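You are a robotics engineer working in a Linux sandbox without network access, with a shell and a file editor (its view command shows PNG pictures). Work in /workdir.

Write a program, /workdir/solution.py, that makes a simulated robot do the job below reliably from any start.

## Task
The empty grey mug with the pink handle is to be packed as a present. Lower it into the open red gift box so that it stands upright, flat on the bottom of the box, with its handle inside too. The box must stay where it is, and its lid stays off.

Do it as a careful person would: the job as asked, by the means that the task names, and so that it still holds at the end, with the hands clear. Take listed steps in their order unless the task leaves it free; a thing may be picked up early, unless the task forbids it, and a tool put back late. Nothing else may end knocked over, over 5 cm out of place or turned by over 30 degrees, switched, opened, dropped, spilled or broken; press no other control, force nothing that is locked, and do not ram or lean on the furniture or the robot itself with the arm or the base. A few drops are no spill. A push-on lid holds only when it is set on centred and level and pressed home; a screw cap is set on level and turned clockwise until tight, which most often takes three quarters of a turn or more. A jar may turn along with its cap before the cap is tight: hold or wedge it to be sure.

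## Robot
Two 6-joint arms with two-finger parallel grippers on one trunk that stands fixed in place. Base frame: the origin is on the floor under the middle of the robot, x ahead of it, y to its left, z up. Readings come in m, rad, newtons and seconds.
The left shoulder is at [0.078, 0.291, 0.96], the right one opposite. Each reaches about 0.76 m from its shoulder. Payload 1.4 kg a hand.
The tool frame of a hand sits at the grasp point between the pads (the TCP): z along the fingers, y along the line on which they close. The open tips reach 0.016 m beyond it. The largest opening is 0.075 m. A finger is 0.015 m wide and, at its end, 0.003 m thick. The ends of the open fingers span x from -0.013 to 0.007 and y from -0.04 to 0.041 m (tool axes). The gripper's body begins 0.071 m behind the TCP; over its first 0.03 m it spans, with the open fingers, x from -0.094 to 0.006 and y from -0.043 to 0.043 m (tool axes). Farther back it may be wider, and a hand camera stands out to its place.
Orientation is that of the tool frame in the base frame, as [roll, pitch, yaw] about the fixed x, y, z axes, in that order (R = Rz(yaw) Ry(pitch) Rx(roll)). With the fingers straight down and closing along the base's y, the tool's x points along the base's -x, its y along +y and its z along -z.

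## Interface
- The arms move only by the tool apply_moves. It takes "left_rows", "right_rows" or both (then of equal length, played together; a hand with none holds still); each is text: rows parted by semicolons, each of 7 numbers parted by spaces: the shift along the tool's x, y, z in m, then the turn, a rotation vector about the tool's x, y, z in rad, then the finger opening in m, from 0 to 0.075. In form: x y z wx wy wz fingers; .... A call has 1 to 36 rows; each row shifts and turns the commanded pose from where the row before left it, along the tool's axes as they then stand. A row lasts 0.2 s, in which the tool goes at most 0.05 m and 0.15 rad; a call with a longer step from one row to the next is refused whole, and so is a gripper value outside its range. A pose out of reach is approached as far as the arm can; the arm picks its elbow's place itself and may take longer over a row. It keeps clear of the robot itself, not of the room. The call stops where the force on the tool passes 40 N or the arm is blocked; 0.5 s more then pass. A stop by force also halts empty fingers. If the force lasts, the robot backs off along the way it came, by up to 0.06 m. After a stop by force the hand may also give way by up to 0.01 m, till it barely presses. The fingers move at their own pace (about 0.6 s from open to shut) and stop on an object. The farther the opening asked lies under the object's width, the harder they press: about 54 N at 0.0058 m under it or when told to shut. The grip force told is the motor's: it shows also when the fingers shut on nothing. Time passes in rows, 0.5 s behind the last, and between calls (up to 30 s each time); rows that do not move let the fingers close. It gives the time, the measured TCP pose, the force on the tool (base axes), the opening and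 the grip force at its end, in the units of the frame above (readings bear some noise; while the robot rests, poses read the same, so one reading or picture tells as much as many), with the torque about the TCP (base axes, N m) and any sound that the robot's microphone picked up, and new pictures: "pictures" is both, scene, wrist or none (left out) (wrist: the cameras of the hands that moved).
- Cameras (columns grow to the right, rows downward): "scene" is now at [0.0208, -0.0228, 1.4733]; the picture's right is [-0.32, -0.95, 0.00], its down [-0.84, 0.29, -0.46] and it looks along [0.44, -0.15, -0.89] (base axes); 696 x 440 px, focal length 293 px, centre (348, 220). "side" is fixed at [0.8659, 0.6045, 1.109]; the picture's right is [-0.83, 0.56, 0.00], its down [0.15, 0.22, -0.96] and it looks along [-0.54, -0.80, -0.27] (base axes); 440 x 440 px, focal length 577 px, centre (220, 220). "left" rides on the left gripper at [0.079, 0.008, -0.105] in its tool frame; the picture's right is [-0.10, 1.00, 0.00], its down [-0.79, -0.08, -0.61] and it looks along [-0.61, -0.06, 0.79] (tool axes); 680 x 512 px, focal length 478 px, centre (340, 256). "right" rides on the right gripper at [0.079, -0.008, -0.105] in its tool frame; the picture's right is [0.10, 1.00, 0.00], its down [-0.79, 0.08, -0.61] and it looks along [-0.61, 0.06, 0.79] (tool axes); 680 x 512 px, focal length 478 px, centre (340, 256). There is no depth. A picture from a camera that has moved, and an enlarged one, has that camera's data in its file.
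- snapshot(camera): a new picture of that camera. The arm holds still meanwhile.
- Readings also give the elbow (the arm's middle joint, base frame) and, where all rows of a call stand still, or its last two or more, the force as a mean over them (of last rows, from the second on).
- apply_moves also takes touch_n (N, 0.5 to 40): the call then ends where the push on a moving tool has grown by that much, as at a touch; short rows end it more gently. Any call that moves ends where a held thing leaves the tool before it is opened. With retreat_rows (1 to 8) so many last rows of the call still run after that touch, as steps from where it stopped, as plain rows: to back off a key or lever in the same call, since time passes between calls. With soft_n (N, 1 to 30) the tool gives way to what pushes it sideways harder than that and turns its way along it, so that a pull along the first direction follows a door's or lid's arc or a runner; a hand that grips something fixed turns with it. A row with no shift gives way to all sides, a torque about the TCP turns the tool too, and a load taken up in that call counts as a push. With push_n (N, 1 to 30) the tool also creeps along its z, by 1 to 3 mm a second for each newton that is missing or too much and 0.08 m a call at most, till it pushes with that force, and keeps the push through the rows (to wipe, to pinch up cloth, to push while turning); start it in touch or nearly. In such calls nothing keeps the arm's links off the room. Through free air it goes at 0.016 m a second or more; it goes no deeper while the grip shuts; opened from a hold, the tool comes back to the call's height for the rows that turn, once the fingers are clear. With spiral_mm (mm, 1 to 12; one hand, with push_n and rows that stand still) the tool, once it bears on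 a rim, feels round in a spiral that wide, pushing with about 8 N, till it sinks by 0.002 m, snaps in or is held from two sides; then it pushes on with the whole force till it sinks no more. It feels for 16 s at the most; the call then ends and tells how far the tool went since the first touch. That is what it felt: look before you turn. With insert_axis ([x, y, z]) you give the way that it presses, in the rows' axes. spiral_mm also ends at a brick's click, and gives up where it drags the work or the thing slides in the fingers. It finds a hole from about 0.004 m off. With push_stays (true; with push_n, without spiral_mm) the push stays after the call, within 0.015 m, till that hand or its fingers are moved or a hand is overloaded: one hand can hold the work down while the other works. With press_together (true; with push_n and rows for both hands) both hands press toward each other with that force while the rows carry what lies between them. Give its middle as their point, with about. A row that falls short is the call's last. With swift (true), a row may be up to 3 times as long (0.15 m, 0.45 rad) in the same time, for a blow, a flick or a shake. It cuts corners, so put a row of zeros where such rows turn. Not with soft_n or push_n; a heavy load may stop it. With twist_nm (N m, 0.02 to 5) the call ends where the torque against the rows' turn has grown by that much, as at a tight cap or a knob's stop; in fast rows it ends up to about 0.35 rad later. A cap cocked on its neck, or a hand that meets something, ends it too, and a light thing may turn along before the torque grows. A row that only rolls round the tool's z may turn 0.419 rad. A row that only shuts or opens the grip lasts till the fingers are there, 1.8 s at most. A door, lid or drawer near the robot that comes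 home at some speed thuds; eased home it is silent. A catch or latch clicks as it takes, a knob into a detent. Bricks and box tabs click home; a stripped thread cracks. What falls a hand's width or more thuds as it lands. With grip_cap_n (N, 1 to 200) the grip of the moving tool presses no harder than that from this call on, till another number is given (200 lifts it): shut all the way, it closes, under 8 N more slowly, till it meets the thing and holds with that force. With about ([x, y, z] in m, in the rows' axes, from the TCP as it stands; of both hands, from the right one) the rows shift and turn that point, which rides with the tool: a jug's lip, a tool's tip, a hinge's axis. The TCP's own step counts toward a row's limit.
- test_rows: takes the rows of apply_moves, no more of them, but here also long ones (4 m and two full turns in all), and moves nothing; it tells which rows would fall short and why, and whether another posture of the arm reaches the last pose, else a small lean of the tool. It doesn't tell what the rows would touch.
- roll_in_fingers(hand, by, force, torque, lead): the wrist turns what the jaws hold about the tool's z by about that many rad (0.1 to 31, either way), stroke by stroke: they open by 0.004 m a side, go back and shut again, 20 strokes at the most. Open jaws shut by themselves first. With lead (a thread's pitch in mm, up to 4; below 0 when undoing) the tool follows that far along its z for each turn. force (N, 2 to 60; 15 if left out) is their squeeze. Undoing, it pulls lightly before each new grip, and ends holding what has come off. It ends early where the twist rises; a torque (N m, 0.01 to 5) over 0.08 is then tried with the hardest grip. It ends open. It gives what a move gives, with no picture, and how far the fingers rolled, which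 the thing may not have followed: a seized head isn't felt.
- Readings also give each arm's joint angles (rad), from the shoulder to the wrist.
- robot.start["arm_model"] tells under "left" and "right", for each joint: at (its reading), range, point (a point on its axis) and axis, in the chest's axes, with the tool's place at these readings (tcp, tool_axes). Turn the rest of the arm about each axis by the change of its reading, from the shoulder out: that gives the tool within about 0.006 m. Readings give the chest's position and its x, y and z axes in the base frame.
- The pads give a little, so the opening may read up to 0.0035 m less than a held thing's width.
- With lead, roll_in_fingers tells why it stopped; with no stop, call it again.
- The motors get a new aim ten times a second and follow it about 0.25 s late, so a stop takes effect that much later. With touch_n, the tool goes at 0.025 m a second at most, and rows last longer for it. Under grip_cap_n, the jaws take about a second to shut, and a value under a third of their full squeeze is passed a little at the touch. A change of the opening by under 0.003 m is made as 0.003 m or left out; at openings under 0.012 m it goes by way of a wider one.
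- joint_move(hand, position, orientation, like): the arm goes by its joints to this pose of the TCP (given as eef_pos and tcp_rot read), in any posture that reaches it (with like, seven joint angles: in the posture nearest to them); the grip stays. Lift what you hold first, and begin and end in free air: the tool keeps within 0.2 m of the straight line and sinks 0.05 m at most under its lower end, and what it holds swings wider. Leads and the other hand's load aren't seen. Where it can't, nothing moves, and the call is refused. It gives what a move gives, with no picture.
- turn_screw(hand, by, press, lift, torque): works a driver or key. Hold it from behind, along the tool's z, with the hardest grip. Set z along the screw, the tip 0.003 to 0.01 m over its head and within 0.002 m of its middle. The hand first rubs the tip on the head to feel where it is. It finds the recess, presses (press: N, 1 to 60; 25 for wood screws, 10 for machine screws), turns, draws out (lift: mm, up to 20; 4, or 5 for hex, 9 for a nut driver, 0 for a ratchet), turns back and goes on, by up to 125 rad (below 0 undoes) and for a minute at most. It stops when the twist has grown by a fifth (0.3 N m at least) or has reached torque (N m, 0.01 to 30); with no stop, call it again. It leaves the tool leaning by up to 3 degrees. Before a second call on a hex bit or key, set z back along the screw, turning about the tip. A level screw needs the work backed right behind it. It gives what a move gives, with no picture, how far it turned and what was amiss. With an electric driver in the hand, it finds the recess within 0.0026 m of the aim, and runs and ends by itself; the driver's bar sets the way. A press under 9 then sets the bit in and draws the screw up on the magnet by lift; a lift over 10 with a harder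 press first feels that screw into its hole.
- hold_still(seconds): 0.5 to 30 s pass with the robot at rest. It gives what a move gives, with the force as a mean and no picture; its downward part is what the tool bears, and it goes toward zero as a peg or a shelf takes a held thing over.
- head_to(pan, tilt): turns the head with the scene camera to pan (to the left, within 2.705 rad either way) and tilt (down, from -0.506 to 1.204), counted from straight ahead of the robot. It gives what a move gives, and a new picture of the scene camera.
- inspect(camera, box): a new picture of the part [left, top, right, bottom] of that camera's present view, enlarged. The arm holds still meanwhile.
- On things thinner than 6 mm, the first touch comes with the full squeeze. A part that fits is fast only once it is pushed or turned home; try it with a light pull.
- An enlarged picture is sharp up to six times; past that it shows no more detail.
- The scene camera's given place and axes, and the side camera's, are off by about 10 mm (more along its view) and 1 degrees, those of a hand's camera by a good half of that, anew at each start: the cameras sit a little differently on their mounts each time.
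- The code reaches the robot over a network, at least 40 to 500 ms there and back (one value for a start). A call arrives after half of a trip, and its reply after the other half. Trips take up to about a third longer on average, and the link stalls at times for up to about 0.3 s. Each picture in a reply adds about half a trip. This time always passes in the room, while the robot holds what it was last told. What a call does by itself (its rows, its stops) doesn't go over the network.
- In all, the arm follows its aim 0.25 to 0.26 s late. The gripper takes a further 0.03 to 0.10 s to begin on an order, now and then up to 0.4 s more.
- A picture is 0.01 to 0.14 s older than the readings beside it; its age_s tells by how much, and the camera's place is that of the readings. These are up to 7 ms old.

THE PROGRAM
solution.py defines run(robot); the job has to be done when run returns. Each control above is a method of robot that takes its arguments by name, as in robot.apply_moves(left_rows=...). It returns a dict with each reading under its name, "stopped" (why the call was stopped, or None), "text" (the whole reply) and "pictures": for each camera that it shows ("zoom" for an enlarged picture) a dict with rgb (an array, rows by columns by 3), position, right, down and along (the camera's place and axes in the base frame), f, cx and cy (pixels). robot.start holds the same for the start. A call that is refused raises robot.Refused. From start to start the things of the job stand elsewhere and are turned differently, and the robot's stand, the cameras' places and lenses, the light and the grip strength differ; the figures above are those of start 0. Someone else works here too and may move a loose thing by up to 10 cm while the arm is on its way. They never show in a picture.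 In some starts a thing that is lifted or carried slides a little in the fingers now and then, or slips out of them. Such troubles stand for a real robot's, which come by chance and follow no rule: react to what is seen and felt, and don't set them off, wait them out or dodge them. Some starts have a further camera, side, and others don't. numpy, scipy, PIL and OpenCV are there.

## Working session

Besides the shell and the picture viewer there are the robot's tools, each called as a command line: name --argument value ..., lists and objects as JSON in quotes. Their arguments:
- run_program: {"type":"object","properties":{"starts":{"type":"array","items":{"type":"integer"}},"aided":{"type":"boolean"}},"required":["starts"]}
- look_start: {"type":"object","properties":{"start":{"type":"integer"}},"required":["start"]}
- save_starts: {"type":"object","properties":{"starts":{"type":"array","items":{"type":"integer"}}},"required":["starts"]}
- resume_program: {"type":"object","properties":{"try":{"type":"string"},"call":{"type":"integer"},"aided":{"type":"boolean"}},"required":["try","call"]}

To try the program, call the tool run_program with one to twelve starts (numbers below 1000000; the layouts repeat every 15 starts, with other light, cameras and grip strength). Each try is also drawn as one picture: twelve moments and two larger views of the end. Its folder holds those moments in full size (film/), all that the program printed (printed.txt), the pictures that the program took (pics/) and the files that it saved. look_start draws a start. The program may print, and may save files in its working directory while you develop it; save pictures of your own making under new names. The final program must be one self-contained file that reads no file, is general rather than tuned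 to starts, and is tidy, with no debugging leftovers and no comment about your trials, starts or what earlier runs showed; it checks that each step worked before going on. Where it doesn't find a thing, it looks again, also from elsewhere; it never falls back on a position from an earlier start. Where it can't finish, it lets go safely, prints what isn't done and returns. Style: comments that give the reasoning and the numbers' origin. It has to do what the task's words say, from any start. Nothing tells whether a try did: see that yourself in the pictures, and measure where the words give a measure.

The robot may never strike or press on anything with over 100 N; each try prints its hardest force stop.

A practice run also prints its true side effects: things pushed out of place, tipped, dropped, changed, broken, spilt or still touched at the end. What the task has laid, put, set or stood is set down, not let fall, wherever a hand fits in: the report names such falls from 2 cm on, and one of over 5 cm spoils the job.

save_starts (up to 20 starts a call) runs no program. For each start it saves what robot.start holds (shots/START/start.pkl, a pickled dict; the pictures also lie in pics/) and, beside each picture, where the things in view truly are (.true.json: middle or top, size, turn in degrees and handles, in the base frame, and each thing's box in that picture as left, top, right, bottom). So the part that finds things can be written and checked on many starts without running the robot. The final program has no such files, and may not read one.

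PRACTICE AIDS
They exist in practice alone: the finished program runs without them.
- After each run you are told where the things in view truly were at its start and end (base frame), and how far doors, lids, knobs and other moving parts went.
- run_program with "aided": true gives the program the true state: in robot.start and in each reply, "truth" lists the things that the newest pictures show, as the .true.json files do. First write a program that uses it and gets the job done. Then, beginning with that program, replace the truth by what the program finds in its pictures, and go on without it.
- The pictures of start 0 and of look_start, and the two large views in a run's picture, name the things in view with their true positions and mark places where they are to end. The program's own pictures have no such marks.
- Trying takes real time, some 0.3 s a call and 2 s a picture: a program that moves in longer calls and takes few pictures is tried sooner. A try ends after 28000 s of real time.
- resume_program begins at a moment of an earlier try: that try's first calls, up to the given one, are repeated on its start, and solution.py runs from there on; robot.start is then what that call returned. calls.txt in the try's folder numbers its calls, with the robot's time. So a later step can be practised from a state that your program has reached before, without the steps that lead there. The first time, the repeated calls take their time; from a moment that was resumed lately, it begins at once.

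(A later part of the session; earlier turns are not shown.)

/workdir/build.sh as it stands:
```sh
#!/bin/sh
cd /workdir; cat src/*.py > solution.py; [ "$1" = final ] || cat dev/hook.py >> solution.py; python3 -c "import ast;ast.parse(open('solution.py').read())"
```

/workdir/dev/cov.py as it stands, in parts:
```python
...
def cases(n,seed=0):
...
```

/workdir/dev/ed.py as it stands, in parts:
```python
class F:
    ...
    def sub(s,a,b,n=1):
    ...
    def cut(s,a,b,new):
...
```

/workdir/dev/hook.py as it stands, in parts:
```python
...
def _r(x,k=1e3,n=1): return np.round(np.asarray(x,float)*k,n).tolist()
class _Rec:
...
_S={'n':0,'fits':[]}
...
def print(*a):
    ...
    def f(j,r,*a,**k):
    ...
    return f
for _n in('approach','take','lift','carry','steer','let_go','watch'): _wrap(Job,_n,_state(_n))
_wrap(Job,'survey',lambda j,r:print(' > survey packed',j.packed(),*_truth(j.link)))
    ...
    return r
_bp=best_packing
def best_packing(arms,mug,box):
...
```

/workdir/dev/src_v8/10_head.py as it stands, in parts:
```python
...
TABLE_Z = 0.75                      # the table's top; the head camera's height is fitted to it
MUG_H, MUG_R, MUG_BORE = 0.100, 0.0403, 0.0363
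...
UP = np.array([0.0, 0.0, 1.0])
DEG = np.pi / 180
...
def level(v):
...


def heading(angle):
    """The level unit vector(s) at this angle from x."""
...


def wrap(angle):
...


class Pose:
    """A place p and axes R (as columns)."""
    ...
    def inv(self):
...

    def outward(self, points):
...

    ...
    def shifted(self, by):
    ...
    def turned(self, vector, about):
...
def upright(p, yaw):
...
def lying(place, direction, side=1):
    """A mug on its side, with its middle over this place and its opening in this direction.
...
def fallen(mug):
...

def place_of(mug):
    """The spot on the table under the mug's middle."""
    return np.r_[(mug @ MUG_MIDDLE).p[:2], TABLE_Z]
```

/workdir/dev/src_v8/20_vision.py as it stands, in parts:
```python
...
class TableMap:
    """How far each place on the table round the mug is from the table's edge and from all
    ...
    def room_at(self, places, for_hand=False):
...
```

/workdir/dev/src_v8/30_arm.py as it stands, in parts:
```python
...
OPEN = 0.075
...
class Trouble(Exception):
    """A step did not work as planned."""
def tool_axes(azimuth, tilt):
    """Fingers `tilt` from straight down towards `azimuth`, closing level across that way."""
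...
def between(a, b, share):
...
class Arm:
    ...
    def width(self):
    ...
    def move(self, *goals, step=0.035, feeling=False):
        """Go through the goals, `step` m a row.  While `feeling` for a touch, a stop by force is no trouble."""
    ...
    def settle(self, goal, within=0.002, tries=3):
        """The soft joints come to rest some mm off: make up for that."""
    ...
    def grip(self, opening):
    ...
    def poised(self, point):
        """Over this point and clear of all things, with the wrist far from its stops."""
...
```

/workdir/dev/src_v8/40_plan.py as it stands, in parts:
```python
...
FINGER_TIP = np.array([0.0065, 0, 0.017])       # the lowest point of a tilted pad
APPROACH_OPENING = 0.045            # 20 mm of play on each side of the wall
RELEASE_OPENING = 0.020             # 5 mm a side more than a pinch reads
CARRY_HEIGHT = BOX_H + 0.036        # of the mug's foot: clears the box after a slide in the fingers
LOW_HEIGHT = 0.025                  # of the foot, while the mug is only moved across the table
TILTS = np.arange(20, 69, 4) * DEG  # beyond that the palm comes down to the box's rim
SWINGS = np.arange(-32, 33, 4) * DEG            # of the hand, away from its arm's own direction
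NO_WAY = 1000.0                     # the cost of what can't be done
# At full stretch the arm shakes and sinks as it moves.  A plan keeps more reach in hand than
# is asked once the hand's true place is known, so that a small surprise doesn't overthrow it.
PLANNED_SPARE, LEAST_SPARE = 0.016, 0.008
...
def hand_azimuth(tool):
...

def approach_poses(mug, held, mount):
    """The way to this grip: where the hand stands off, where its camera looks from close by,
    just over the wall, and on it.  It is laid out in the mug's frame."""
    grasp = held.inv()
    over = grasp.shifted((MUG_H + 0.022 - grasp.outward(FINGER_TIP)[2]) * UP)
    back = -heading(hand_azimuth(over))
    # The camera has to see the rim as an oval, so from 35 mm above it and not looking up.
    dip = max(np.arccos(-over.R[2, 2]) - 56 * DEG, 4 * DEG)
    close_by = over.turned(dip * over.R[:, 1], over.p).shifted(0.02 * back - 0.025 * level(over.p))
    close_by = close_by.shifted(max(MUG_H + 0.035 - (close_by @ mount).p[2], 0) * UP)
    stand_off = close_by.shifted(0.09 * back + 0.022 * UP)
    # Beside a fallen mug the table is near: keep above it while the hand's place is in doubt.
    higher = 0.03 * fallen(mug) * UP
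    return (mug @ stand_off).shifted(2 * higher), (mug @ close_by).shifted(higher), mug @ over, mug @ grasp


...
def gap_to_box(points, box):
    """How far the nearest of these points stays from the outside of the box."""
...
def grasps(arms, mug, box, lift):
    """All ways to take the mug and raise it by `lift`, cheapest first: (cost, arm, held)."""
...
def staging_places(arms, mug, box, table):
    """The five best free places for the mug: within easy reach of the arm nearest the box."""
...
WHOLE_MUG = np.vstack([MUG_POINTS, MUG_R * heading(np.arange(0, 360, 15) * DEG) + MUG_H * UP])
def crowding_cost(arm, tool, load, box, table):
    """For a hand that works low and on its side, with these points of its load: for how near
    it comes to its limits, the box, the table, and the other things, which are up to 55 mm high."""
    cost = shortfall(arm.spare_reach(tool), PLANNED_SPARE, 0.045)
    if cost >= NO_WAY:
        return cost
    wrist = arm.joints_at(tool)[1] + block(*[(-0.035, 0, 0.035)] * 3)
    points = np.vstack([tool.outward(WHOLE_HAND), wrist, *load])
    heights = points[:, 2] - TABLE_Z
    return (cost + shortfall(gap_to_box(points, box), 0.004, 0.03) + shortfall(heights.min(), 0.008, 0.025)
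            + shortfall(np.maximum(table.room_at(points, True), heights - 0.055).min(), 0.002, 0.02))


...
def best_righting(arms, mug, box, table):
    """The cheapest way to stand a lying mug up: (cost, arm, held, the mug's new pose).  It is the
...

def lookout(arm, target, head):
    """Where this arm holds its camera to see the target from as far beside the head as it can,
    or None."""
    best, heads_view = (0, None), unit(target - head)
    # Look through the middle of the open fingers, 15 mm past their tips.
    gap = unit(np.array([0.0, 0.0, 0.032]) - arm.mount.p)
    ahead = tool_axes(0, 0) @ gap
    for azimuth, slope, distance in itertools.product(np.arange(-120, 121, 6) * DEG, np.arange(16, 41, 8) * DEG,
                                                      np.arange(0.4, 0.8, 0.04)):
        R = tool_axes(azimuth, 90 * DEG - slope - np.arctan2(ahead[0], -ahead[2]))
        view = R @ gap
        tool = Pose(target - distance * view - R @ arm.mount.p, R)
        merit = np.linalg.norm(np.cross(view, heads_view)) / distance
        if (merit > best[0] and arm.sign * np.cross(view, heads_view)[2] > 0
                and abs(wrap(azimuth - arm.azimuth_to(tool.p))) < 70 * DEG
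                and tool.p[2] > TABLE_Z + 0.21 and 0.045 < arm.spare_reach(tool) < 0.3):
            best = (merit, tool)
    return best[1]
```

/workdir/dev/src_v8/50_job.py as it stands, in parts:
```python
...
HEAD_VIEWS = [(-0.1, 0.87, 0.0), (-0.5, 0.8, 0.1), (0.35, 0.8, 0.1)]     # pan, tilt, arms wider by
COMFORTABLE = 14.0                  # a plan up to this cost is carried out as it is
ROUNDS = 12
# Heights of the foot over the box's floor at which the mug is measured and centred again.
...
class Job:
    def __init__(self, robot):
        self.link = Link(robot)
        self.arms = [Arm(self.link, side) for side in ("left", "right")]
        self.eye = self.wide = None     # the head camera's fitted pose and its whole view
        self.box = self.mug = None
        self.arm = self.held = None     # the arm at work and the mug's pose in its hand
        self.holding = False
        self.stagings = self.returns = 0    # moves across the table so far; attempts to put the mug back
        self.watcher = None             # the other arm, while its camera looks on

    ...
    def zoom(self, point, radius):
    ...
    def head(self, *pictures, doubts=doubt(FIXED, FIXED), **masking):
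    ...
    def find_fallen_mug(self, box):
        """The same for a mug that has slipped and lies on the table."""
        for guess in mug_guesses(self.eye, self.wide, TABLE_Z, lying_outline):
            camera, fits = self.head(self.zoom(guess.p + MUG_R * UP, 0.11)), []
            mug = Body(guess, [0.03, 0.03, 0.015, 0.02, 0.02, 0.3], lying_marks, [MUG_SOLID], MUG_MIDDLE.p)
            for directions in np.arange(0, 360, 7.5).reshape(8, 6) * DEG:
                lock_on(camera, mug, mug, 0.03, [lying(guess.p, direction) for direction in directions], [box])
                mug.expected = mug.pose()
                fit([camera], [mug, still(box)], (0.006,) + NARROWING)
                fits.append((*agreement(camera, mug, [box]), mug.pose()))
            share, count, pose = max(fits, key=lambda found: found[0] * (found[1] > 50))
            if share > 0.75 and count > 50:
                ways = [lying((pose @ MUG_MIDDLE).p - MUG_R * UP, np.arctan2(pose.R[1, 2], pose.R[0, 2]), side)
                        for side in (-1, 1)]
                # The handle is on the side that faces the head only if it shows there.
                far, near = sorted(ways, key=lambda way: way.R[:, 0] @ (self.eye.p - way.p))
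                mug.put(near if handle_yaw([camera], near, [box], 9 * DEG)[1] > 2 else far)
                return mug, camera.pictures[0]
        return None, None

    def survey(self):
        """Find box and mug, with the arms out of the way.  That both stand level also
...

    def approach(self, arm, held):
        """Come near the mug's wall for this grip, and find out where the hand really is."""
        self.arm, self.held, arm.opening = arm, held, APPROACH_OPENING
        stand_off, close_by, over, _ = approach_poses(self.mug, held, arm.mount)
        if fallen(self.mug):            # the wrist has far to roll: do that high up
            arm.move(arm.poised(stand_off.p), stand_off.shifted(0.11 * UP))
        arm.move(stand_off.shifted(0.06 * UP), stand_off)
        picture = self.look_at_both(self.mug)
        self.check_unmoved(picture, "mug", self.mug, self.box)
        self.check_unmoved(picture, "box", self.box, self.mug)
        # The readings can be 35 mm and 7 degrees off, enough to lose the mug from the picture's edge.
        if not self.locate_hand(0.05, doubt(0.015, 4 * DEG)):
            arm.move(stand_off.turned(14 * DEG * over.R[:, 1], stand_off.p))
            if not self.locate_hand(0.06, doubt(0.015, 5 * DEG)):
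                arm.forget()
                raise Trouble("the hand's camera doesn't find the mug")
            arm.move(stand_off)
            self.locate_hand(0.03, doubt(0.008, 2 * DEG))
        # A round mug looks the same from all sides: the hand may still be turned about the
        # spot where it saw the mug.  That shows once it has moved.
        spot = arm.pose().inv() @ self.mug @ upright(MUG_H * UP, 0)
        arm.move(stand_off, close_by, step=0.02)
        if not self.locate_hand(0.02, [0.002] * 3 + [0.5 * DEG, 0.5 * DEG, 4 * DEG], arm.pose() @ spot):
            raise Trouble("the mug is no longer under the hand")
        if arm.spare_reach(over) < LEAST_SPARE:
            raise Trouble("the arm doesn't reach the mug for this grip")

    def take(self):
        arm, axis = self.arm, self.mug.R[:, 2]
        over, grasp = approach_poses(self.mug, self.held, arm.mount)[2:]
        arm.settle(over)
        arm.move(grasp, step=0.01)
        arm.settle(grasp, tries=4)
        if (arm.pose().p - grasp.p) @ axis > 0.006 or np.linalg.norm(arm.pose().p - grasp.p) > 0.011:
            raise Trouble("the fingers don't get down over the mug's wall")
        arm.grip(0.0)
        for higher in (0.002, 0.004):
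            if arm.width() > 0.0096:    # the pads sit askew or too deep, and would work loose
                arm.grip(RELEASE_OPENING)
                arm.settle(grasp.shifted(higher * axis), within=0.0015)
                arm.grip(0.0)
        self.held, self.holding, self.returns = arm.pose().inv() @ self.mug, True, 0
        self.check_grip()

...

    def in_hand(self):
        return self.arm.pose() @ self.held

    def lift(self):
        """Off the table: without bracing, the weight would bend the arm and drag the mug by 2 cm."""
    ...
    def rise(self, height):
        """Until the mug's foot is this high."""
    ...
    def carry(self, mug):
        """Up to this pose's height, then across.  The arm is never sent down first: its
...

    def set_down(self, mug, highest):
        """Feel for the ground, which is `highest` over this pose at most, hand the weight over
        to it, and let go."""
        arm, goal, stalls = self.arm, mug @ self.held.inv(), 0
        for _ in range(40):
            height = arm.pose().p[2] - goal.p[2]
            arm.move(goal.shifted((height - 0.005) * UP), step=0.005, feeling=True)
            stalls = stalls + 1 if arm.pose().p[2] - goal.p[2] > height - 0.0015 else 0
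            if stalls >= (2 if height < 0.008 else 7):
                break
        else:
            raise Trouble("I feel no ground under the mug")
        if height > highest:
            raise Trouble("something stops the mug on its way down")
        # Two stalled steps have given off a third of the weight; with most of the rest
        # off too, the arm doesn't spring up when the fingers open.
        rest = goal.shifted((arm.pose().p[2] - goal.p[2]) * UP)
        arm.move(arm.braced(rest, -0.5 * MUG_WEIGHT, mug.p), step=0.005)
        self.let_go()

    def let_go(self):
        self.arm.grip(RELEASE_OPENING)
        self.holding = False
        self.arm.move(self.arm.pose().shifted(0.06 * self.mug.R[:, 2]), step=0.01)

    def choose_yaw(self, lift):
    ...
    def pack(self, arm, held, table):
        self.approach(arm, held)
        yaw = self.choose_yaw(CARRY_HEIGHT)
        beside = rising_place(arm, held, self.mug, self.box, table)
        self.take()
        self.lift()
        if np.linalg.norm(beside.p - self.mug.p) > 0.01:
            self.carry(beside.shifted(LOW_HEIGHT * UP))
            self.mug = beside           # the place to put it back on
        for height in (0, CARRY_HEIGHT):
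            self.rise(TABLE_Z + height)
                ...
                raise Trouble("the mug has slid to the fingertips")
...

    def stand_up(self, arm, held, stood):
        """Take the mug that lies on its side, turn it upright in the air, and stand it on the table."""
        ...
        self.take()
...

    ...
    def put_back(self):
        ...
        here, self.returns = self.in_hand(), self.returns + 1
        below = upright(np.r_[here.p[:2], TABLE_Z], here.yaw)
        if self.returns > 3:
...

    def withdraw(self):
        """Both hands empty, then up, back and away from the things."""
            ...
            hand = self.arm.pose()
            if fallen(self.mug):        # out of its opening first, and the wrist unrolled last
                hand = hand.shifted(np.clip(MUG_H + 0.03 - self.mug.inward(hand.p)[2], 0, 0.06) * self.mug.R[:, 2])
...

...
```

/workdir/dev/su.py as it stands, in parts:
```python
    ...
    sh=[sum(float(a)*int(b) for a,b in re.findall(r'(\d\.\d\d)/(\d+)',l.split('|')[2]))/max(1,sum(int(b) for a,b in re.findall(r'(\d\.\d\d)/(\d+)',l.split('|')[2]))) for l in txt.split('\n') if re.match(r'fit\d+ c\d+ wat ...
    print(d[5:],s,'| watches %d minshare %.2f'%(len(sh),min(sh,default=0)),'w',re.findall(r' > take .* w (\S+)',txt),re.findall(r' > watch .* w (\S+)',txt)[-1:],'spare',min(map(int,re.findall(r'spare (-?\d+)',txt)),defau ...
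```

```bash
cd /workdir && cat > /tmp/e.py <<'E'
import sys; sys.path.insert(0,'dev')
from ed import F
with F('src/10_head.py') as f:
    f.sub('''def place_of(mug):''','''def opening_of(mug):
    """The direction in which a fallen mug's opening points."""
    return np.arctan2(mug.R[1, 2], mug.R[0, 2])


def place_of(mug):''')
with F('src/40_plan.py') as f:
    f.sub('''def lookout(''','''def astride_poses(mug, held):
    """As `approach_poses`, for the open fingers that come down on both flanks of a fallen mug."""
    grasp = mug @ held.inv()
    over, back = grasp.shifted(0.05 * UP), -heading(hand_azimuth(grasp))
    dip = max(np.arccos(-over.R[2, 2]) - 50 * DEG, 0)
    close_by = over.turned(dip * over.R[:, 1], over.p).shifted(0.06 * back + 0.02 * UP)
    return close_by.shifted(0.06 * back + 0.022 * UP), close_by, over, grasp


def best_turning(arms, mug, box, table):
    """The cheapest way to lay a fallen mug in a free place with its opening towards the robot:
    (cost, arm, held, the mug's new pose).  The open fingertips meet its wall 9 mm above its
    widest part, where friction holds it."""
    best, here = (NO_WAY, None, None, None), place_of(mug)
    places = staging_places(arms, mug, box, table) + [here]
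    for arm, end, tilt in itertools.product(arms, (0, np.pi), TILTS[::2]):
        R = tool_axes(opening_of(mug) + end, tilt)
        held = Pose(here + (MUG_R + 0.009) * UP - R @ FINGER_TIP, R).inv() @ mug
        cost = max(crowding_cost(arm, pose, [], box, table) for pose in astride_poses(mug, held))
        for (rank, place), angle in itertools.product(enumerate(places), np.arange(-120, 121, 15) * DEG):
            laid = mug.turned(angle * UP, here).shifted(place - here)
            # Each 4 degrees by which the opening still points past the robot cost 1.
            total = cost + rank + np.arccos(laid.R[:, 2] @ level(-place)) / (4 * DEG)
            if total < best[0]:
                way = [between(mug, laid, share).shifted(LOW_HEIGHT * UP) for share in (0.25, 0.5, 0.75, 1)]
                total += max(crowding_cost(arm, pose @ held.inv(), [pose.outward(WHOLE_MUG)], box, table)
                             for pose in way)
                if total < best[0]:
                    best = (total, arm, held, laid)
    return best


def lookout(''')
with F('src/50_job.py') as f:
    f.sub('''        self.holding = False
        self.stagings = self.returns = 0    # moves across the table so far; attempts to put the mug back
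''','''        self.holding = self.astride = False         # astride: by both flanks, not by a pinch of the wall
        self.stagings = self.turnings = 0           # moves of the standing and the fallen mug so far
        self.returns = 0                # attempts to put the held mug back
''')
    f.sub("np.arctan2(pose.R[1, 2], pose.R[0, 2]), side)\n                        for side in (-1, 1)]","opening_of(pose), side) for side in (-1, 1)]")
    f.sub('''    def approach(self, arm, held):
        """Come near the mug's wall for this grip, and find out where the hand really is."""
        self.arm, self.held, arm.opening = arm, held, APPROACH_OPENING
        stand_off, close_by, over, _ = approach_poses(self.mug, held, arm.mount)
        if fallen(self.mug):            # the wrist has far to roll: do that high up
''','''    def approach(self, arm, held, astride=False):
        """Come near the mug for this grip, and find out where the hand really is.  Returns the
        hand's last two poses: over the mug and on it."""
        self.arm, self.held, self.astride = arm, held, astride
        arm.opening = OPEN if astride else APPROACH_OPENING
        stand_off, close_by, over, grasp = (astride_poses(self.mug, held) if astride
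                                            else pinch_poses(self.mug, held, arm.mount))
        if fallen(self.mug):            # the wrist may have far to turn: do that high up
''')
    f.sub('''            raise Trouble("the arm doesn't reach the mug for this grip")

    def take(self):
        arm, axis = self.arm, self.mug.R[:, 2]
        over, grasp = approach_poses(self.mug, self.held, arm.mount)[2:]
''','''            raise Trouble("the arm doesn't reach the mug for this grip")
        return over, grasp

    def pinch(self, over, grasp):
        arm, axis = self.arm, self.mug.R[:, 2]
''')
    f.cut('''        self.held, self.holding, self.returns = arm.pose().inv() @ self.mug, True, 0''','''    def in_hand''','''        self.note_grip()

    def straddle(self, over, grasp):
        self.arm.settle(over)
        self.arm.move(grasp.shifted(0.012 * UP), step=0.01)
        self.feel_down(grasp)
        self.arm.grip(0.0)
        self.note_grip()

    def note_grip(self):
        self.held, self.holding, self.returns = self.arm.pose().inv() @ self.mug, True, 0
        self.check_grip()

    def check_grip(self):
        # Flat pads on the curved 4 mm wall read 4 to 12 mm, on the flanks nearly their whole opening.
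        least, most = (0.065, np.inf) if self.astride else (0.002, 0.016)
        if not least < self.arm.width() < most:
            raise Trouble("the fingers don't hold the mug")

''')
    f.cut('''    def set_down(''','''        # Two stalled steps''','''    def feel_down(self, goal):
        """Lower the hand until it bears on something.  Returns how far over this goal that is.
        The joints' friction alone can stall it for some steps, so far from the goal it tries longer."""
        arm, stalls = self.arm, 0
        for _ in range(40):
            height = arm.pose().p[2] - goal.p[2]
            arm.move(goal.shifted((height - 0.005) * UP), step=0.005, feeling=True)
            stalls = stalls + 1 if arm.pose().p[2] - goal.p[2] > height - 0.0015 else 0
            if stalls >= (2 if height < 0.008 else 7):
                return height
        raise Trouble("I feel nothing under the hand")

    def set_down(self, mug, highest):
        """Feel for the ground, which is `highest` over this pose at most, hand the weight over
        to it, and let go."""
        arm, goal = self.arm, mug @ self.held.inv()
        if self.feel_down(goal) > highest:
            raise Trouble("something stops the mug on its way down")
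''')
    f.sub('''        self.arm.grip(RELEASE_OPENING)
        self.holding = False
        self.arm.move(self.arm.pose().shifted(0.06 * self.mug.R[:, 2]), step=0.01)
''','''        self.arm.grip(OPEN if self.astride else RELEASE_OPENING)
        self.holding = False
        self.arm.move(self.arm.pose().shifted(0.06 * (UP if self.astride else self.mug.R[:, 2])), step=0.01)
''')
    f.sub('''        self.approach(arm, held)
        yaw = self.choose_yaw(CARRY_HEIGHT)''','''        way = self.approach(arm, held)
        yaw = self.choose_yaw(CARRY_HEIGHT)''')
    f.sub('''table)
        self.take()
''','''table)
        self.pinch(*way)
''')
    f.sub('''        self.approach(arm, held)
        if reach_cost''','''        way = self.approach(arm, held)
        if reach_cost''')
    f.sub('''place")
        self.take()
''','''place")
        self.pinch(*way)
''')
    f.sub('''    def stand_up(self, arm, held, stood):''','''    def turn_round(self, arm, held, laid):
        """Lay the fallen mug so that it can be stood up."""
        self.turnings += 1
        self.straddle(*self.approach(arm, held, astride=True))
        self.lift()
        self.carry(laid.shifted(LOW_HEIGHT * UP))
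        self.set_down(laid, 0.035)

    def stand_up(self, arm, held, stood):''')
    f.sub('''        self.approach(arm, held)
        self.take()
''','''        self.pinch(*self.approach(arm, held))
''')
    f.sub("below = upright(np.r_[here.p[:2], TABLE_Z], here.yaw)","below = here.shifted((self.mug.p[2] - here.p[2]) * UP)")
    f.sub('''            if fallen(self.mug):        # out of its opening first, and the wrist unrolled last''','''            if fallen(self.mug) and not self.astride:       # out of its opening first, the wrist unrolled last''')
    f.sub('''            if cost >= NO_WAY:
                raise Trouble("the mug lies where''','''            if cost > COMFORTABLE and self.turnings < 3:        # two turns are enough for any direction
                turning_cost, *turning = best_turning(self.arms, self.mug, self.box, table)
                if turning_cost < NO_WAY:
                    return self.turn_round(*turning)
            if cost >= NO_WAY:
                raise Trouble("the mug lies where''')
with F('src/40_plan.py') as f: f.sub('approach_poses','pinch_poses',0)
with F('dev/hook.py') as f:
    f.sub("'approach','take',","'approach','pinch','straddle',")
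    f.sub("_bp=best_packing","""_bt=best_turning
def best_turning(arms,mug,box,table):
    r=_bt(arms,mug,box,table); print('turning cost %.1f'%r[0],*([r[1].side,'tilt %.0f'%(np.arccos(-(mug@r[2].inv()).R[2,2])/DEG),'to',_r(place_of(r[3]),n=0),'opening %.0f'%(opening_of(r[3])/DEG)] if r[1] else [])); return r
_bp=best_packing""")
with F('dev/su.py') as f: f.sub("' > take .*","' > (?:take|pinch) .*")
with F('dev/cov2.py') as f: f.sub('approach_poses','pinch_poses')
E
python3 /tmp/e.py && cat > dev/cov3.py <<'E'
import sys; A=sys.argv[:]; sys.argv=sys.argv[:1]
exec(open('dev/cov.py').read())
res=[]
for s,m,box,t in cases(int(A[1])):
    d=opening_of(m)/DEG; txt='%2d %s dir %4.0f gap %3.0f |'%(s,np.round(place_of(m)[:2]*1e3),d,gap_to_box(m.outward(WHOLE_MUG),box)*1e3); t0=time.time(); k=0
    while True:
        c,a,held,stood=best_righting(arms,m,box,t)
        if c>COMFORTABLE and k<3:
            c2,a2,h2,laid=best_turning(arms,m,box,t)
            if c2<NO_WAY:
                txt+=' (%.0f) turn %.0f %s t%.0f -> %.0f by %.0f |'%(c,c2,a2.side[0],np.arccos(-(m@h2.inv()).R[2,2])/DEG,opening_of(laid)/DEG,np.linalg.norm(place_of(laid)-place_of(m))*1e3); m=laid; k+=1; continue
        txt+=' right %.0f %s'%(c,a and a.side[0]); break
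    res.append((d,c,k,txt+' %.1fs'%(time.time()-t0)))
for r in sorted(res):
    if r[2]>int(A[2]) or r[1]>=NO_WAY: print(r[3])
print('covered',np.mean([r[1]<NO_WAY for r in res]),'turns',np.bincount([r[2] for r in res]))
E
time python3 dev/cov3.py 4 0
```

```text
 0 [598. 136.] dir -170 gap  67 | (34) turn 2 l t36 -> -170 by 45 | (1000) turn 2 l t28 -> -170 by 0 | (1000) turn 2 l t28 -> -170 by 0 | right 1000 None 1.0s
 0 [649. 111.] dir -165 gap  80 | (1000) turn 1 l t52 -> -165 by 91 | (1000) turn 1 l t36 -> -165 by 45 | (1000) turn 1 l t28 -> -165 by 0 | right 1000 None 1.1s
11 [578. 144.] dir -118 gap  57 | right 1000 None 0.2s
12 [628.  -5.] dir  -94 gap  52 | right 1000 None 0.2s
12 [581.  16.] dir  -88 gap  77 | right 1000 None 0.2s
10 [672. 136.] dir  -74 gap  90 | right 1000 None 0.2s
 1 [646. 133.] dir  -64 gap  76 | (1000) turn 38 l t52 -> -64 by 67 | (1000) turn 28 l t52 -> -64 by 0 | (1000) turn 28 l t52 -> -64 by 0 | right 1000 None 0.8s
 8 [581. 126.] dir  -64 gap  62 | (1000) turn 16 l t36 -> -109 by 75 | (18) turn 2 r t44 -> -169 by 45 | (1000) turn 0 l t20 -> -169 by 0 | right 1000 None 0.9s
 8 [588.  59.] dir  -63 gap  12 | (1000) turn 17 l t44 -> -108 by 108 | (19) turn 4 r t44 -> -168 by 45 | (1000) turn 1 l t20 -> -168 by 0 | right 1000 None 0.9s
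 5 [623.  96.] dir  -56 gap 101 | (1000) turn 26 l t52 -> -86 by 47 | right 1000 None 0.5s
 5 [620.  23.] dir  -43 gap  26 | (1000) turn 26 l t52 -> -73 by 67 | (1000) turn 27 l t44 -> -73 by 15 | (1000) turn 27 l t44 -> -73 by 0 | right 1000 None 0.9s
 1 [681.  96.] dir  -39 gap  44 | (1000) turn 30 l t52 -> -69 by 76 | (1000) turn 28 l t52 -> -69 by 0 | (1000) turn 28 l t52 -> -69 by 0 | right 1000 None 0.8s
 9 [535. -21.] dir  -33 gap  17 | (1000) turn 21 l t52 -> -93 by 75 | right 1000 None 0.5s
14 [679. -71.] dir  -27 gap 103 | right 1000 None 0.2s
10 [553. 100.] dir  -26 gap 125 | (1000) turn 23 l t60 -> -86 by 15 | right 10 r 0.5s
13 [612.  39.] dir  -12 gap  84 | (1000) turn 25 l t60 -> -87 by 30 | right 1000 None 0.5s
 8 [612. 123.] dir   -5 gap  73 | (1000) turn 19 l t36 -> -95 by 105 | right 1000 None 0.4s
 7 [524. 186.] dir   -1 gap 174 | (1000) turn 18 l t52 -> -106 by 138 | (1000) turn 3 r t36 -> 179 by 45 | (1000) turn 0 l t28 -> 179 by 0 | right 1000 None 0.9s
 6 [601. 108.] dir    9 gap 141 | (1000) turn 20 l t52 -> -96 by 87 | right 1000 None 0.4s
 6 [574. 222.] dir   22 gap 239 | (1000) turn 19 l t60 -> -98 by 142 | right 1000 None 0.5s
11 [541. 158.] dir   32 gap  49 | (1000) turn 22 l t44 -> -88 by 34 | right 1000 None 0.5s
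12 [632. -36.] dir   32 gap  14 | right 1000 None 0.2s
 1 [695. 146.] dir   68 gap  92 | right 1000 None 0.2s
11 [563. 101.] dir   71 gap  17 | right 1000 None 0.2s
 7 [495. 135.] dir   76 gap 150 | (1000) turn 29 r t52 -> 91 by 30 | (1000) turn 0 l t28 -> -179 by 90 | (1000) turn 0 l t28 -> -179 by 0 | right 1000 None 1.0s
 6 [536. 184.] dir   77 gap 202 | (1000) turn 38 r t60 -> 62 by 165 | right 4 l 0.4s
13 [591. 110.] dir   93 gap 129 | right 1000 None 0.2s
 7 [481. 116.] dir  111 gap 148 | (1000) turn 1 l t20 -> -174 by 62 | (1000) turn 1 l t20 -> -174 by 0 | (1000) turn 1 l t20 -> -174 by 0 | right 1000 None 0.9s
 7 [514. 162.] dir  113 gap 172 | (15) turn 1 l t20 -> -172 by 106 | (1000) turn 1 l t28 -> -172 by 0 | (1000) turn 1 l t28 -> -172 by 0 | right 1000 None 1.0s
 4 [615. 105.] dir  125 gap  83 | (1000) turn 1 l t44 -> -175 by 95 | (1000) turn 1 l t52 -> -175 by 0 | (1000) turn 1 l t52 -> -175 by 0 | right 1000 None 1.0s
 0 [663.  96.] dir  131 gap  91 | (1000) turn 6 l t52 -> -169 by 105 | (1000) turn 0 l t36 -> -169 by 0 | (1000) turn 0 l t36 -> -169 by 0 | right 1000 None 0.9s
 1 [639. 119.] dir  140 gap  58 | (24) turn 1 l t44 -> -175 by 54 | (1000) turn 0 l t44 -> -175 by 0 | (1000) turn 0 l t44 -> -175 by 0 | right 1000 None 1.1s
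 0 [663. 155.] dir  157 gap 135 | (21) turn 1 l t44 -> -173 by 121 | (1000) turn 1 l t36 -> -173 by 0 | (1000) turn 1 l t36 -> -173 by 0 | right 1000 None 1.0s
14 [568. -33.] dir  177 gap  85 | (1000) turn 1 l t52 -> 177 by 30 | (1000) turn 1 l t44 -> 177 by 0 | (1000) turn 1 l t44 -> 177 by 0 | right 1000 None 1.0s
11 [514. 151.] dir  177 gap  74 | (1000) turn 9 l t20 -> -168 by 75 | (1000) turn 8 l t20 -> -168 by 45 | (1000) turn 0 l t36 -> -168 by 0 | right 1000 None 1.4s
covered 0.45 turns [34  9  0 17]
real	0m28.655s
user	0m28.689s
sys	0m0.127s
```

```bash
cd /workdir && cat > /tmp/e.py <<'E'
import sys; sys.path.insert(0,'dev')
from ed import F
with F('src/40_plan.py') as f:
    f.cut('def best_turning','def lookout','''def best_turning(arms, mug, box, table):
    """The cheapest way to lay a fallen mug somewhere else and stand it up from there:
    (cost of both, arm, held, the mug's new pose).  The open fingertips meet its wall 9 mm
    above its widest part, where friction holds it."""
    best, here, takes = (NO_WAY, None, None, None), place_of(mug), []
    for arm, end, tilt in itertools.product(arms, (0, np.pi), TILTS):
        R = tool_axes(opening_of(mug) + end, tilt)
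        held = Pose(here + (MUG_R + 0.009) * UP - R @ FINGER_TIP, R).inv() @ mug
        takes.append((max(crowding_cost(arm, pose, [], box, table) for pose in astride_poses(mug, held)), arm, held))
    for place, angle in itertools.product(staging_places(arms, mug, box, table) + [here],
                                          np.arange(-100, 101, 20) * DEG):
        laid = mug.turned(angle * UP, here).shifted(place - here)
        way = [between(mug, laid, share).shifted(LOW_HEIGHT * UP) for share in (0.25, 0.5, 0.75, 1)]
        cost, arm, held = min([(cost + max(crowding_cost(arm, pose @ held.inv(), [pose.outward(WHOLE_MUG)], box, table)
                                           for pose in way), arm, held)
                               for cost, arm, held in takes if cost < best[0]],
                              key=lambda move: move[0], default=best[:3])
        if cost < best[0]:
            # If it can't be stood up from there either, its opening should at least come round.
            cost += min(best_righting(arms, laid, box, table)[0], 60 + 30 * laid.R[0, 2])
            if cost < best[0]:
                best = (cost, arm, held, laid)
    return best


''')
with F('src/50_job.py') as f:
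    f.sub("if turning_cost < NO_WAY:","if turning_cost + 3 < min(cost, NO_WAY):")
with F('dev/cov3.py') as f: f.sub("if c2<NO_WAY:","if c2+3<min(c,NO_WAY):")
E
python3 /tmp/e.py; time python3 dev/cov3.py 4 0
```

```text
 0 [598. 136.] dir -170 gap  67 | (34) turn 3 l t36 -> 150 by 45 | right 3 r 7.5s
 0 [649. 111.] dir -165 gap  80 | (1000) turn 3 l t52 -> 155 by 95 | right 3 r 7.5s
11 [578. 144.] dir -118 gap  57 | right 1000 None 0.2s
12 [628.  -5.] dir  -94 gap  52 | right 1000 None 0.2s
12 [581.  16.] dir  -88 gap  77 | right 1000 None 0.2s
10 [672. 136.] dir  -74 gap  90 | right 1000 None 0.1s
 1 [646. 133.] dir  -64 gap  76 | (1000) turn 84 l t52 -> -64 by 67 | (1000) turn 74 l t48 -> -64 by 0 | (1000) turn 74 l t48 -> -64 by 0 | right 1000 None 8.7s
 8 [581. 126.] dir  -64 gap  62 | (1000) turn 53 l t40 -> -104 by 75 | (1000) turn 13 r t48 -> -144 by 0 | right 5 l 9.4s
 8 [588.  59.] dir  -63 gap  12 | (1000) turn 55 l t44 -> -103 by 108 | (1000) turn 13 r t40 -> -143 by 45 | right 4 l 8.0s
 5 [623.  96.] dir  -56 gap 101 | (1000) turn 68 l t44 -> -76 by 54 | (1000) turn 68 l t44 -> -76 by 30 | (1000) turn 68 l t44 -> -76 by 0 | right 1000 None 11.6s
 5 [620.  23.] dir  -43 gap  26 | (1000) turn 64 l t60 -> -83 by 34 | (1000) turn 69 l t64 -> -83 by 0 | (1000) turn 69 l t64 -> -83 by 0 | right 1000 None 10.4s
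 1 [681.  96.] dir  -39 gap  44 | (1000) turn 74 l t52 -> -79 by 76 | right 1000 None 3.1s
 9 [535. -21.] dir  -33 gap  17 | (1000) turn 24 l t48 -> -93 by 120 | (24) turn 2 r t60 -> -133 by 64 | right 1 l 9.6s
14 [679. -71.] dir  -27 gap 103 | (1000) turn 23 l t64 -> -67 by 162 | right 14 r 8.3s
10 [553. 100.] dir  -26 gap 125 | (1000) turn 6 l t44 -> -86 by 0 | right 6 r 5.0s
13 [612.  39.] dir  -12 gap  84 | (1000) turn 27 r t64 -> 68 by 30 | right 19 l 8.6s
 8 [612. 123.] dir   -5 gap  73 | (1000) turn 52 l t36 -> -105 by 105 | (1000) turn 12 r t44 -> -145 by 0 | right 5 l 10.0s
 7 [524. 186.] dir   -1 gap 174 | (1000) turn 4 l t20 -> -101 by 0 | right 4 r 6.3s
 6 [601. 108.] dir    9 gap 141 | (1000) turn 8 r t60 -> 69 by 87 | right 6 l 5.8s
 6 [574. 222.] dir   22 gap 239 | (1000) turn 7 l t48 -> -78 by 0 | right 7 r 4.9s
11 [541. 158.] dir   32 gap  49 | (1000) turn 72 l t32 -> -68 by 34 | (1000) turn 52 l t32 -> -108 by 45 | (1000) turn 13 r t44 -> -128 by 0 | right 6 l 10.1s
12 [632. -36.] dir   32 gap  14 | (1000) turn 31 r t40 -> 52 by 54 | right 13 l 1.2s
 1 [695. 146.] dir   68 gap  92 | right 1000 None 0.1s
11 [563. 101.] dir   71 gap  17 | right 1000 None 0.2s
 7 [495. 135.] dir   76 gap 150 | (1000) turn 6 r t52 -> 56 by 87 | right 6 l 3.6s
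 6 [536. 184.] dir   77 gap 202 | (1000) turn 10 r t64 -> 57 by 120 | right 6 l 2.9s
13 [591. 110.] dir   93 gap 129 | right 1000 None 0.2s
 7 [481. 116.] dir  111 gap 148 | (1000) turn 1 l t20 -> 151 by 21 | right 1 r 8.3s
 7 [514. 162.] dir  113 gap 172 | (15) turn 1 l t20 -> 153 by 62 | right 1 r 7.8s
 4 [615. 105.] dir  125 gap  83 | (1000) turn 2 l t44 -> 145 by 54 | right 2 r 7.7s
 0 [663.  96.] dir  131 gap  91 | (1000) turn 9 l t48 -> 151 by 105 | right 3 r 6.7s
 1 [639. 119.] dir  140 gap  58 | (24) turn 6 l t60 -> -160 by 47 | right 5 l 6.5s
 0 [663. 155.] dir  157 gap 135 | (21) turn 4 l t44 -> 137 by 121 | right 3 r 7.7s
14 [568. -33.] dir  177 gap  85 | (1000) turn 1 l t48 -> 137 by 30 | right 1 r 9.3s
11 [514. 151.] dir  177 gap  74 | (1000) turn 17 l t24 -> 157 by 75 | right 8 r 3.5s
covered 0.8166666666666667 turns [32 20  4  4]
real	3m26.813s
user	3m26.822s
sys	0m0.128s
```

```bash
cd /workdir && cat > /tmp/e.py <<'E'
import sys; sys.path.insert(0,'dev')
from ed import F
with F('src/40_plan.py') as f:
    f.sub('''            # If it can't be stood up from there either, its opening should at least come round.
            cost += min(best_righting(arms, laid, box, table)[0], 60 + 30 * laid.R[0, 2])
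            if cost < best[0]:
                best = (cost, arm, held, laid)
''','''            # Where it can't be stood up from there either, it helps if its opening has come round.
            progress = 60 + 30 * laid.R[0, 2] if laid.R[0, 2] < mug.R[0, 2] - 0.2 else NO_WAY
            cost += min(best_righting(arms, laid, box, table)[0], progress)
            if cost < best[0]:
                best = (cost, arm, held, laid)
        if best[0] < COMFORTABLE / 2:
            break
''')
    f.sub('''NO_WAY = 1000.0                     # the cost of what can't be done
''','''NO_WAY = 1000.0                     # the cost of what can't be done
COMFORTABLE = 14.0                  # a plan up to this cost is carried out as it is
''')
    f.sub('''    higher = 0.03 * fallen(mug) * UP
    return (mug @ stand_off).shifted(2 * higher), (mug @ close_by).shifted(higher), mug @ over, mug @ grasp''','''    higher = fallen(mug) * UP
    return (mug @ stand_off).shifted(0.07 * higher), (mug @ close_by).shifted(0.05 * higher), mug @ over, mug @ grasp''')
with F('src/50_job.py') as f:
    f.sub('''COMFORTABLE = 14.0                  # a plan up to this cost is carried out as it is
''','')
E
python3 /tmp/e.py; cat > dev/x_lay.py <<'E'

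_real=_run
def _x(robot):
    """Practice only: lay the mug on its side, in a direction of chance, then run the program."""
    rng=np.random.default_rng(int(abs(sum(robot.start['left_eef_pos'])+sum(robot.start['pictures']['scene']['position']))*1e5))
    job=Job(robot)
    for _ in range(4):
        try:
            job.withdraw(); job.survey()
            if fallen(job.mug): break
            mug,box=job.mug,job.box; table=TableMap(job.head(job.zoom(place_of(mug),TableMap.SPAN)),mug,box)
            takes=grasps(job.arms,mug,box,0.05)[:60]; pick=None
            for d in rng.permutation(24)*15*DEG:
                edge=mug.p+MUG_R*heading(d); ax=heading(d+np.pi/2)
                if gap_to_box(lying(edge+0.05*heading(d),d).outward(WHOLE_MUG),box)<0.0 or table.room_at(edge+0.05*heading(d))<0.05: continue
                way=[mug.turned(a*DEG*ax,edge).shifted(0.012*UP-a/58*0.04*heading(d)) for a in (15,30,45,58)]
                for c,arm,held in takes:
                    if max(crowding_cost(arm,p@held.inv(),[],box,table) for p in way+[way[-1].shifted(0.05*way[-1].R[:,2])])<20: pick=arm,held; break
                if pick: break
            arm,held=pick; job.pinch(*job.approach(arm,held)); job.lift(); job.rise(TABLE_Z+0.012)
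            arm.move(*[p@job.held.inv() for p in way],step=0.018); arm.grip(0.03); job.holding=False
            arm.move(arm.pose().shifted(0.05*way[-1].R[:,2]),arm.pose().shifted(0.05*way[-1].R[:,2]+0.1*UP),arm.poised(mug.p),step=0.02)
            print('laid towards %.0f'%(wrap(d)/DEG))
        except Trouble as t: print('harness:',t)
    if fallen(job.mug) and rng.random()<0.6:
        try:
            mug,box=job.mug,job.box; table=TableMap(job.head(job.zoom(place_of(mug),TableMap.SPAN)),mug,box); here=place_of(mug); opts=[]
            for arm,end,tilt,a in itertools.product(job.arms,(0,np.pi),TILTS,np.arange(-100,101,20)*DEG):
                R=tool_axes(opening_of(mug)+end,tilt); held=Pose(here+(MUG_R+0.009)*UP-R@FINGER_TIP,R).inv()@mug; laid=mug.turned(a*UP,here)
                if a and max([crowding_cost(arm,p,[],box,table) for p in astride_poses(mug,held)]+[crowding_cost(arm,q@held.inv(),[q.outward(WHOLE_MUG)],box,table) for q in [between(mug,laid,s).shifted(LOW_HEIGHT*UP) for s in (.5,1)]])<15: opts.append((laid.R[0,2],arm,held,laid))
            if opts:
                job.turn_round(*max(opts,key=lambda o:o[0])[1:]); print('harness turned it')
        except Trouble as t: print('harness:',t)
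    job.withdraw(); print('HARNESS ENDS at call',len(_S['rec'].log)); robot.start={**robot.start,**job.link.now}
    _real(robot)
_run=_x
E
./build.sh; time python3 dev/cov3.py 4 9
```

```text
11 [578. 144.] dir -118 gap  57 | right 1000 None 0.2s
12 [628.  -5.] dir  -94 gap  52 | right 1000 None 0.2s
12 [581.  16.] dir  -88 gap  77 | right 1000 None 0.2s
10 [672. 136.] dir  -74 gap  90 | right 1000 None 0.1s
 1 [646. 133.] dir  -64 gap  76 | right 1000 None 2.1s
 5 [623.  96.] dir  -56 gap 101 | (1000) turn 68 l t44 -> -76 by 54 | right 1000 None 8.0s
 5 [620.  23.] dir  -43 gap  26 | (1000) turn 64 l t60 -> -83 by 34 | right 1000 None 6.9s
 1 [681.  96.] dir  -39 gap  44 | (1000) turn 74 l t52 -> -79 by 76 | right 1000 None 3.0s
 1 [695. 146.] dir   68 gap  92 | right 1000 None 0.1s
11 [563. 101.] dir   71 gap  17 | right 1000 None 0.1s
13 [591. 110.] dir   93 gap 129 | right 1000 None 0.2s
covered 0.8166666666666667 turns [33 23  3  1]
real	2m10.527s
user	2m10.479s
sys	0m0.172s
```

resume_program --try "014_start59" --call 77 --aided true

```text
start 59: the program ran to its end; ended at 451 s after 250 calls; force stops 1, the hardest at 40 N; side effects: none; picture: runs/038_start59/film.png
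truly, at the start (base frame, m): mug middle [0.686, -0.023, 0.8], turned -64.0 degrees; gift box middle [0.546, -0.244, 0.798], turned 149.0 degrees; box lid middle [0.59, 0.33, 0.776], turned -90.0 degrees
truly, at the end (base frame, m): mug middle [0.558, -0.251, 0.804], turned -4.0 degrees; pen pot middle [0.59, -0.53, 0.799], turned -90.0 degrees; box lid middle [0.59, 0.33, 0.776], turned -90.0 degrees
truly, parts that move: stapler arm turns from 0 (shut) to 9 (open) degrees: -0 at the start, -0 to -0 on the way, -0 at the end; ink pad lid turns from 0 (shut) to 180 (open) degrees: 180 at the start, 180 to 180 on the way, 180 at the end; kitchen scale tare button slides from 0 (shut) to 2 (open) mm: -0 at the start, -0 to -0 on the way, -0 at the end; punch button slides from 0 (shut) to 6 (open) mm: -0 at the start, -0 to -0 on the way, -0 at the end
00.0 0s
lying at [545.0, 104.0, 750.0] opening -1 handle 89 cost 1000.0 0s
lying at [545.0, 104.0, 750.0] opening 19 handle 109 cost 1000.0 0s
lying at [635.0, -31.0, 750.0] opening -61 handle 29 cost 1000.0 0s
lying at [635.0, -31.0, 750.0] opening -41 handle 49 cost 1000.0 0s
lying at [635.0, -31.0, 750.0] opening -21 handle 69 cost 1000.0 0s
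lying at [635.0, -31.0, 750.0] opening -1 handle 89 cost 1000.0 0s
lying at [545.0, -1.0, 750.0] opening -81 handle 9 cost 1000.0 0s
turning cost 25.4 left tilt 40 to [545.0, 104.0, 750.0] opening -61
Starting over: the left arm was stopped (stopped in row 1 (left hand): the force on the tool passed its limit at 40 N (the readings are from after the
lying at [551.0, -6.0, 750.0] opening -81 handle 9 cost 1000.0 0s
lying at [596.0, -21.0, 750.0] opening -81 handle 9 cost 1000.0 0s
lying at [611.0, -66.0, 750.0] opening -81 handle 9 cost 1000.0 0s
lying at [611.0, -66.0, 750.0] opening -61 handle 29 cost 1000.0 0s
lying at [596.0, 24.0, 750.0] opening -101 handle -11 cost 1000.0 0s
lying at [596.0, 24.0, 750.0] opening -81 handle 9 cost 1000.0 0s
lying at [596.0, 24.0, 750.0] opening -61 handle 29 cost 21.6 right tilt 64 y_up 32 to [596.0, -21.0, 750.0] 0s
lying at [596.0, 24.0, 750.0] opening -41 handle 49 cost 1000.0 0s
lying at [551.0, 99.0, 750.0] opening -61 handle 29 cost 12.3 right tilt 60 y_up 32 to [596.0, -21.0, 750.0] 0s
lying at [551.0, 99.0, 750.0] opening -41 handle 49 cost 1000.0 0s
lying at [551.0, 99.0, 750.0] opening -21 handle 69 cost 1000.0 0s
lying at [551.0, 99.0, 750.0] opening -1 handle 89 cost 1000.0 0s
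lying at [551.0, 99.0, 750.0] opening 19 handle 109 cost 1000.0 0s
lying at [581.0, 69.0, 750.0] opening -81 handle 9 cost 19.3 right tilt 64 y_up 56 to [596.0, -21.0, 750.0] 0s
lying at [581.0, 69.0, 750.0] opening -61 handle 29 cost 13.8 right tilt 64 y_up 32 to [596.0, -21.0, 750.0] 0s
lying at [581.0, 69.0, 750.0] opening -41 handle 49 cost 1000.0 0s
lying at [581.0, 69.0, 750.0] opening -21 handle 69 cost 1000.0 0s
lying at [551.0, -6.0, 750.0] opening -81 handle 9 cost 1000.0 0s
turning cost 23.6 left tilt 32 to [581.0, 69.0, 750.0] opening -61
lying at [584.0, 71.0, 750.0] opening -61 handle 29 cost 14.8 right tilt 68 y_up 32 to [554.0, -49.0, 750.0] 0s
Starting over: the right arm was stopped (stopped in row 8 (right hand): the held thing left the tool; the commanded pose is now the measured one).
Done: the mug stands in the box, handle inside, and the hands are clear.
calls 250 cpu 24
```

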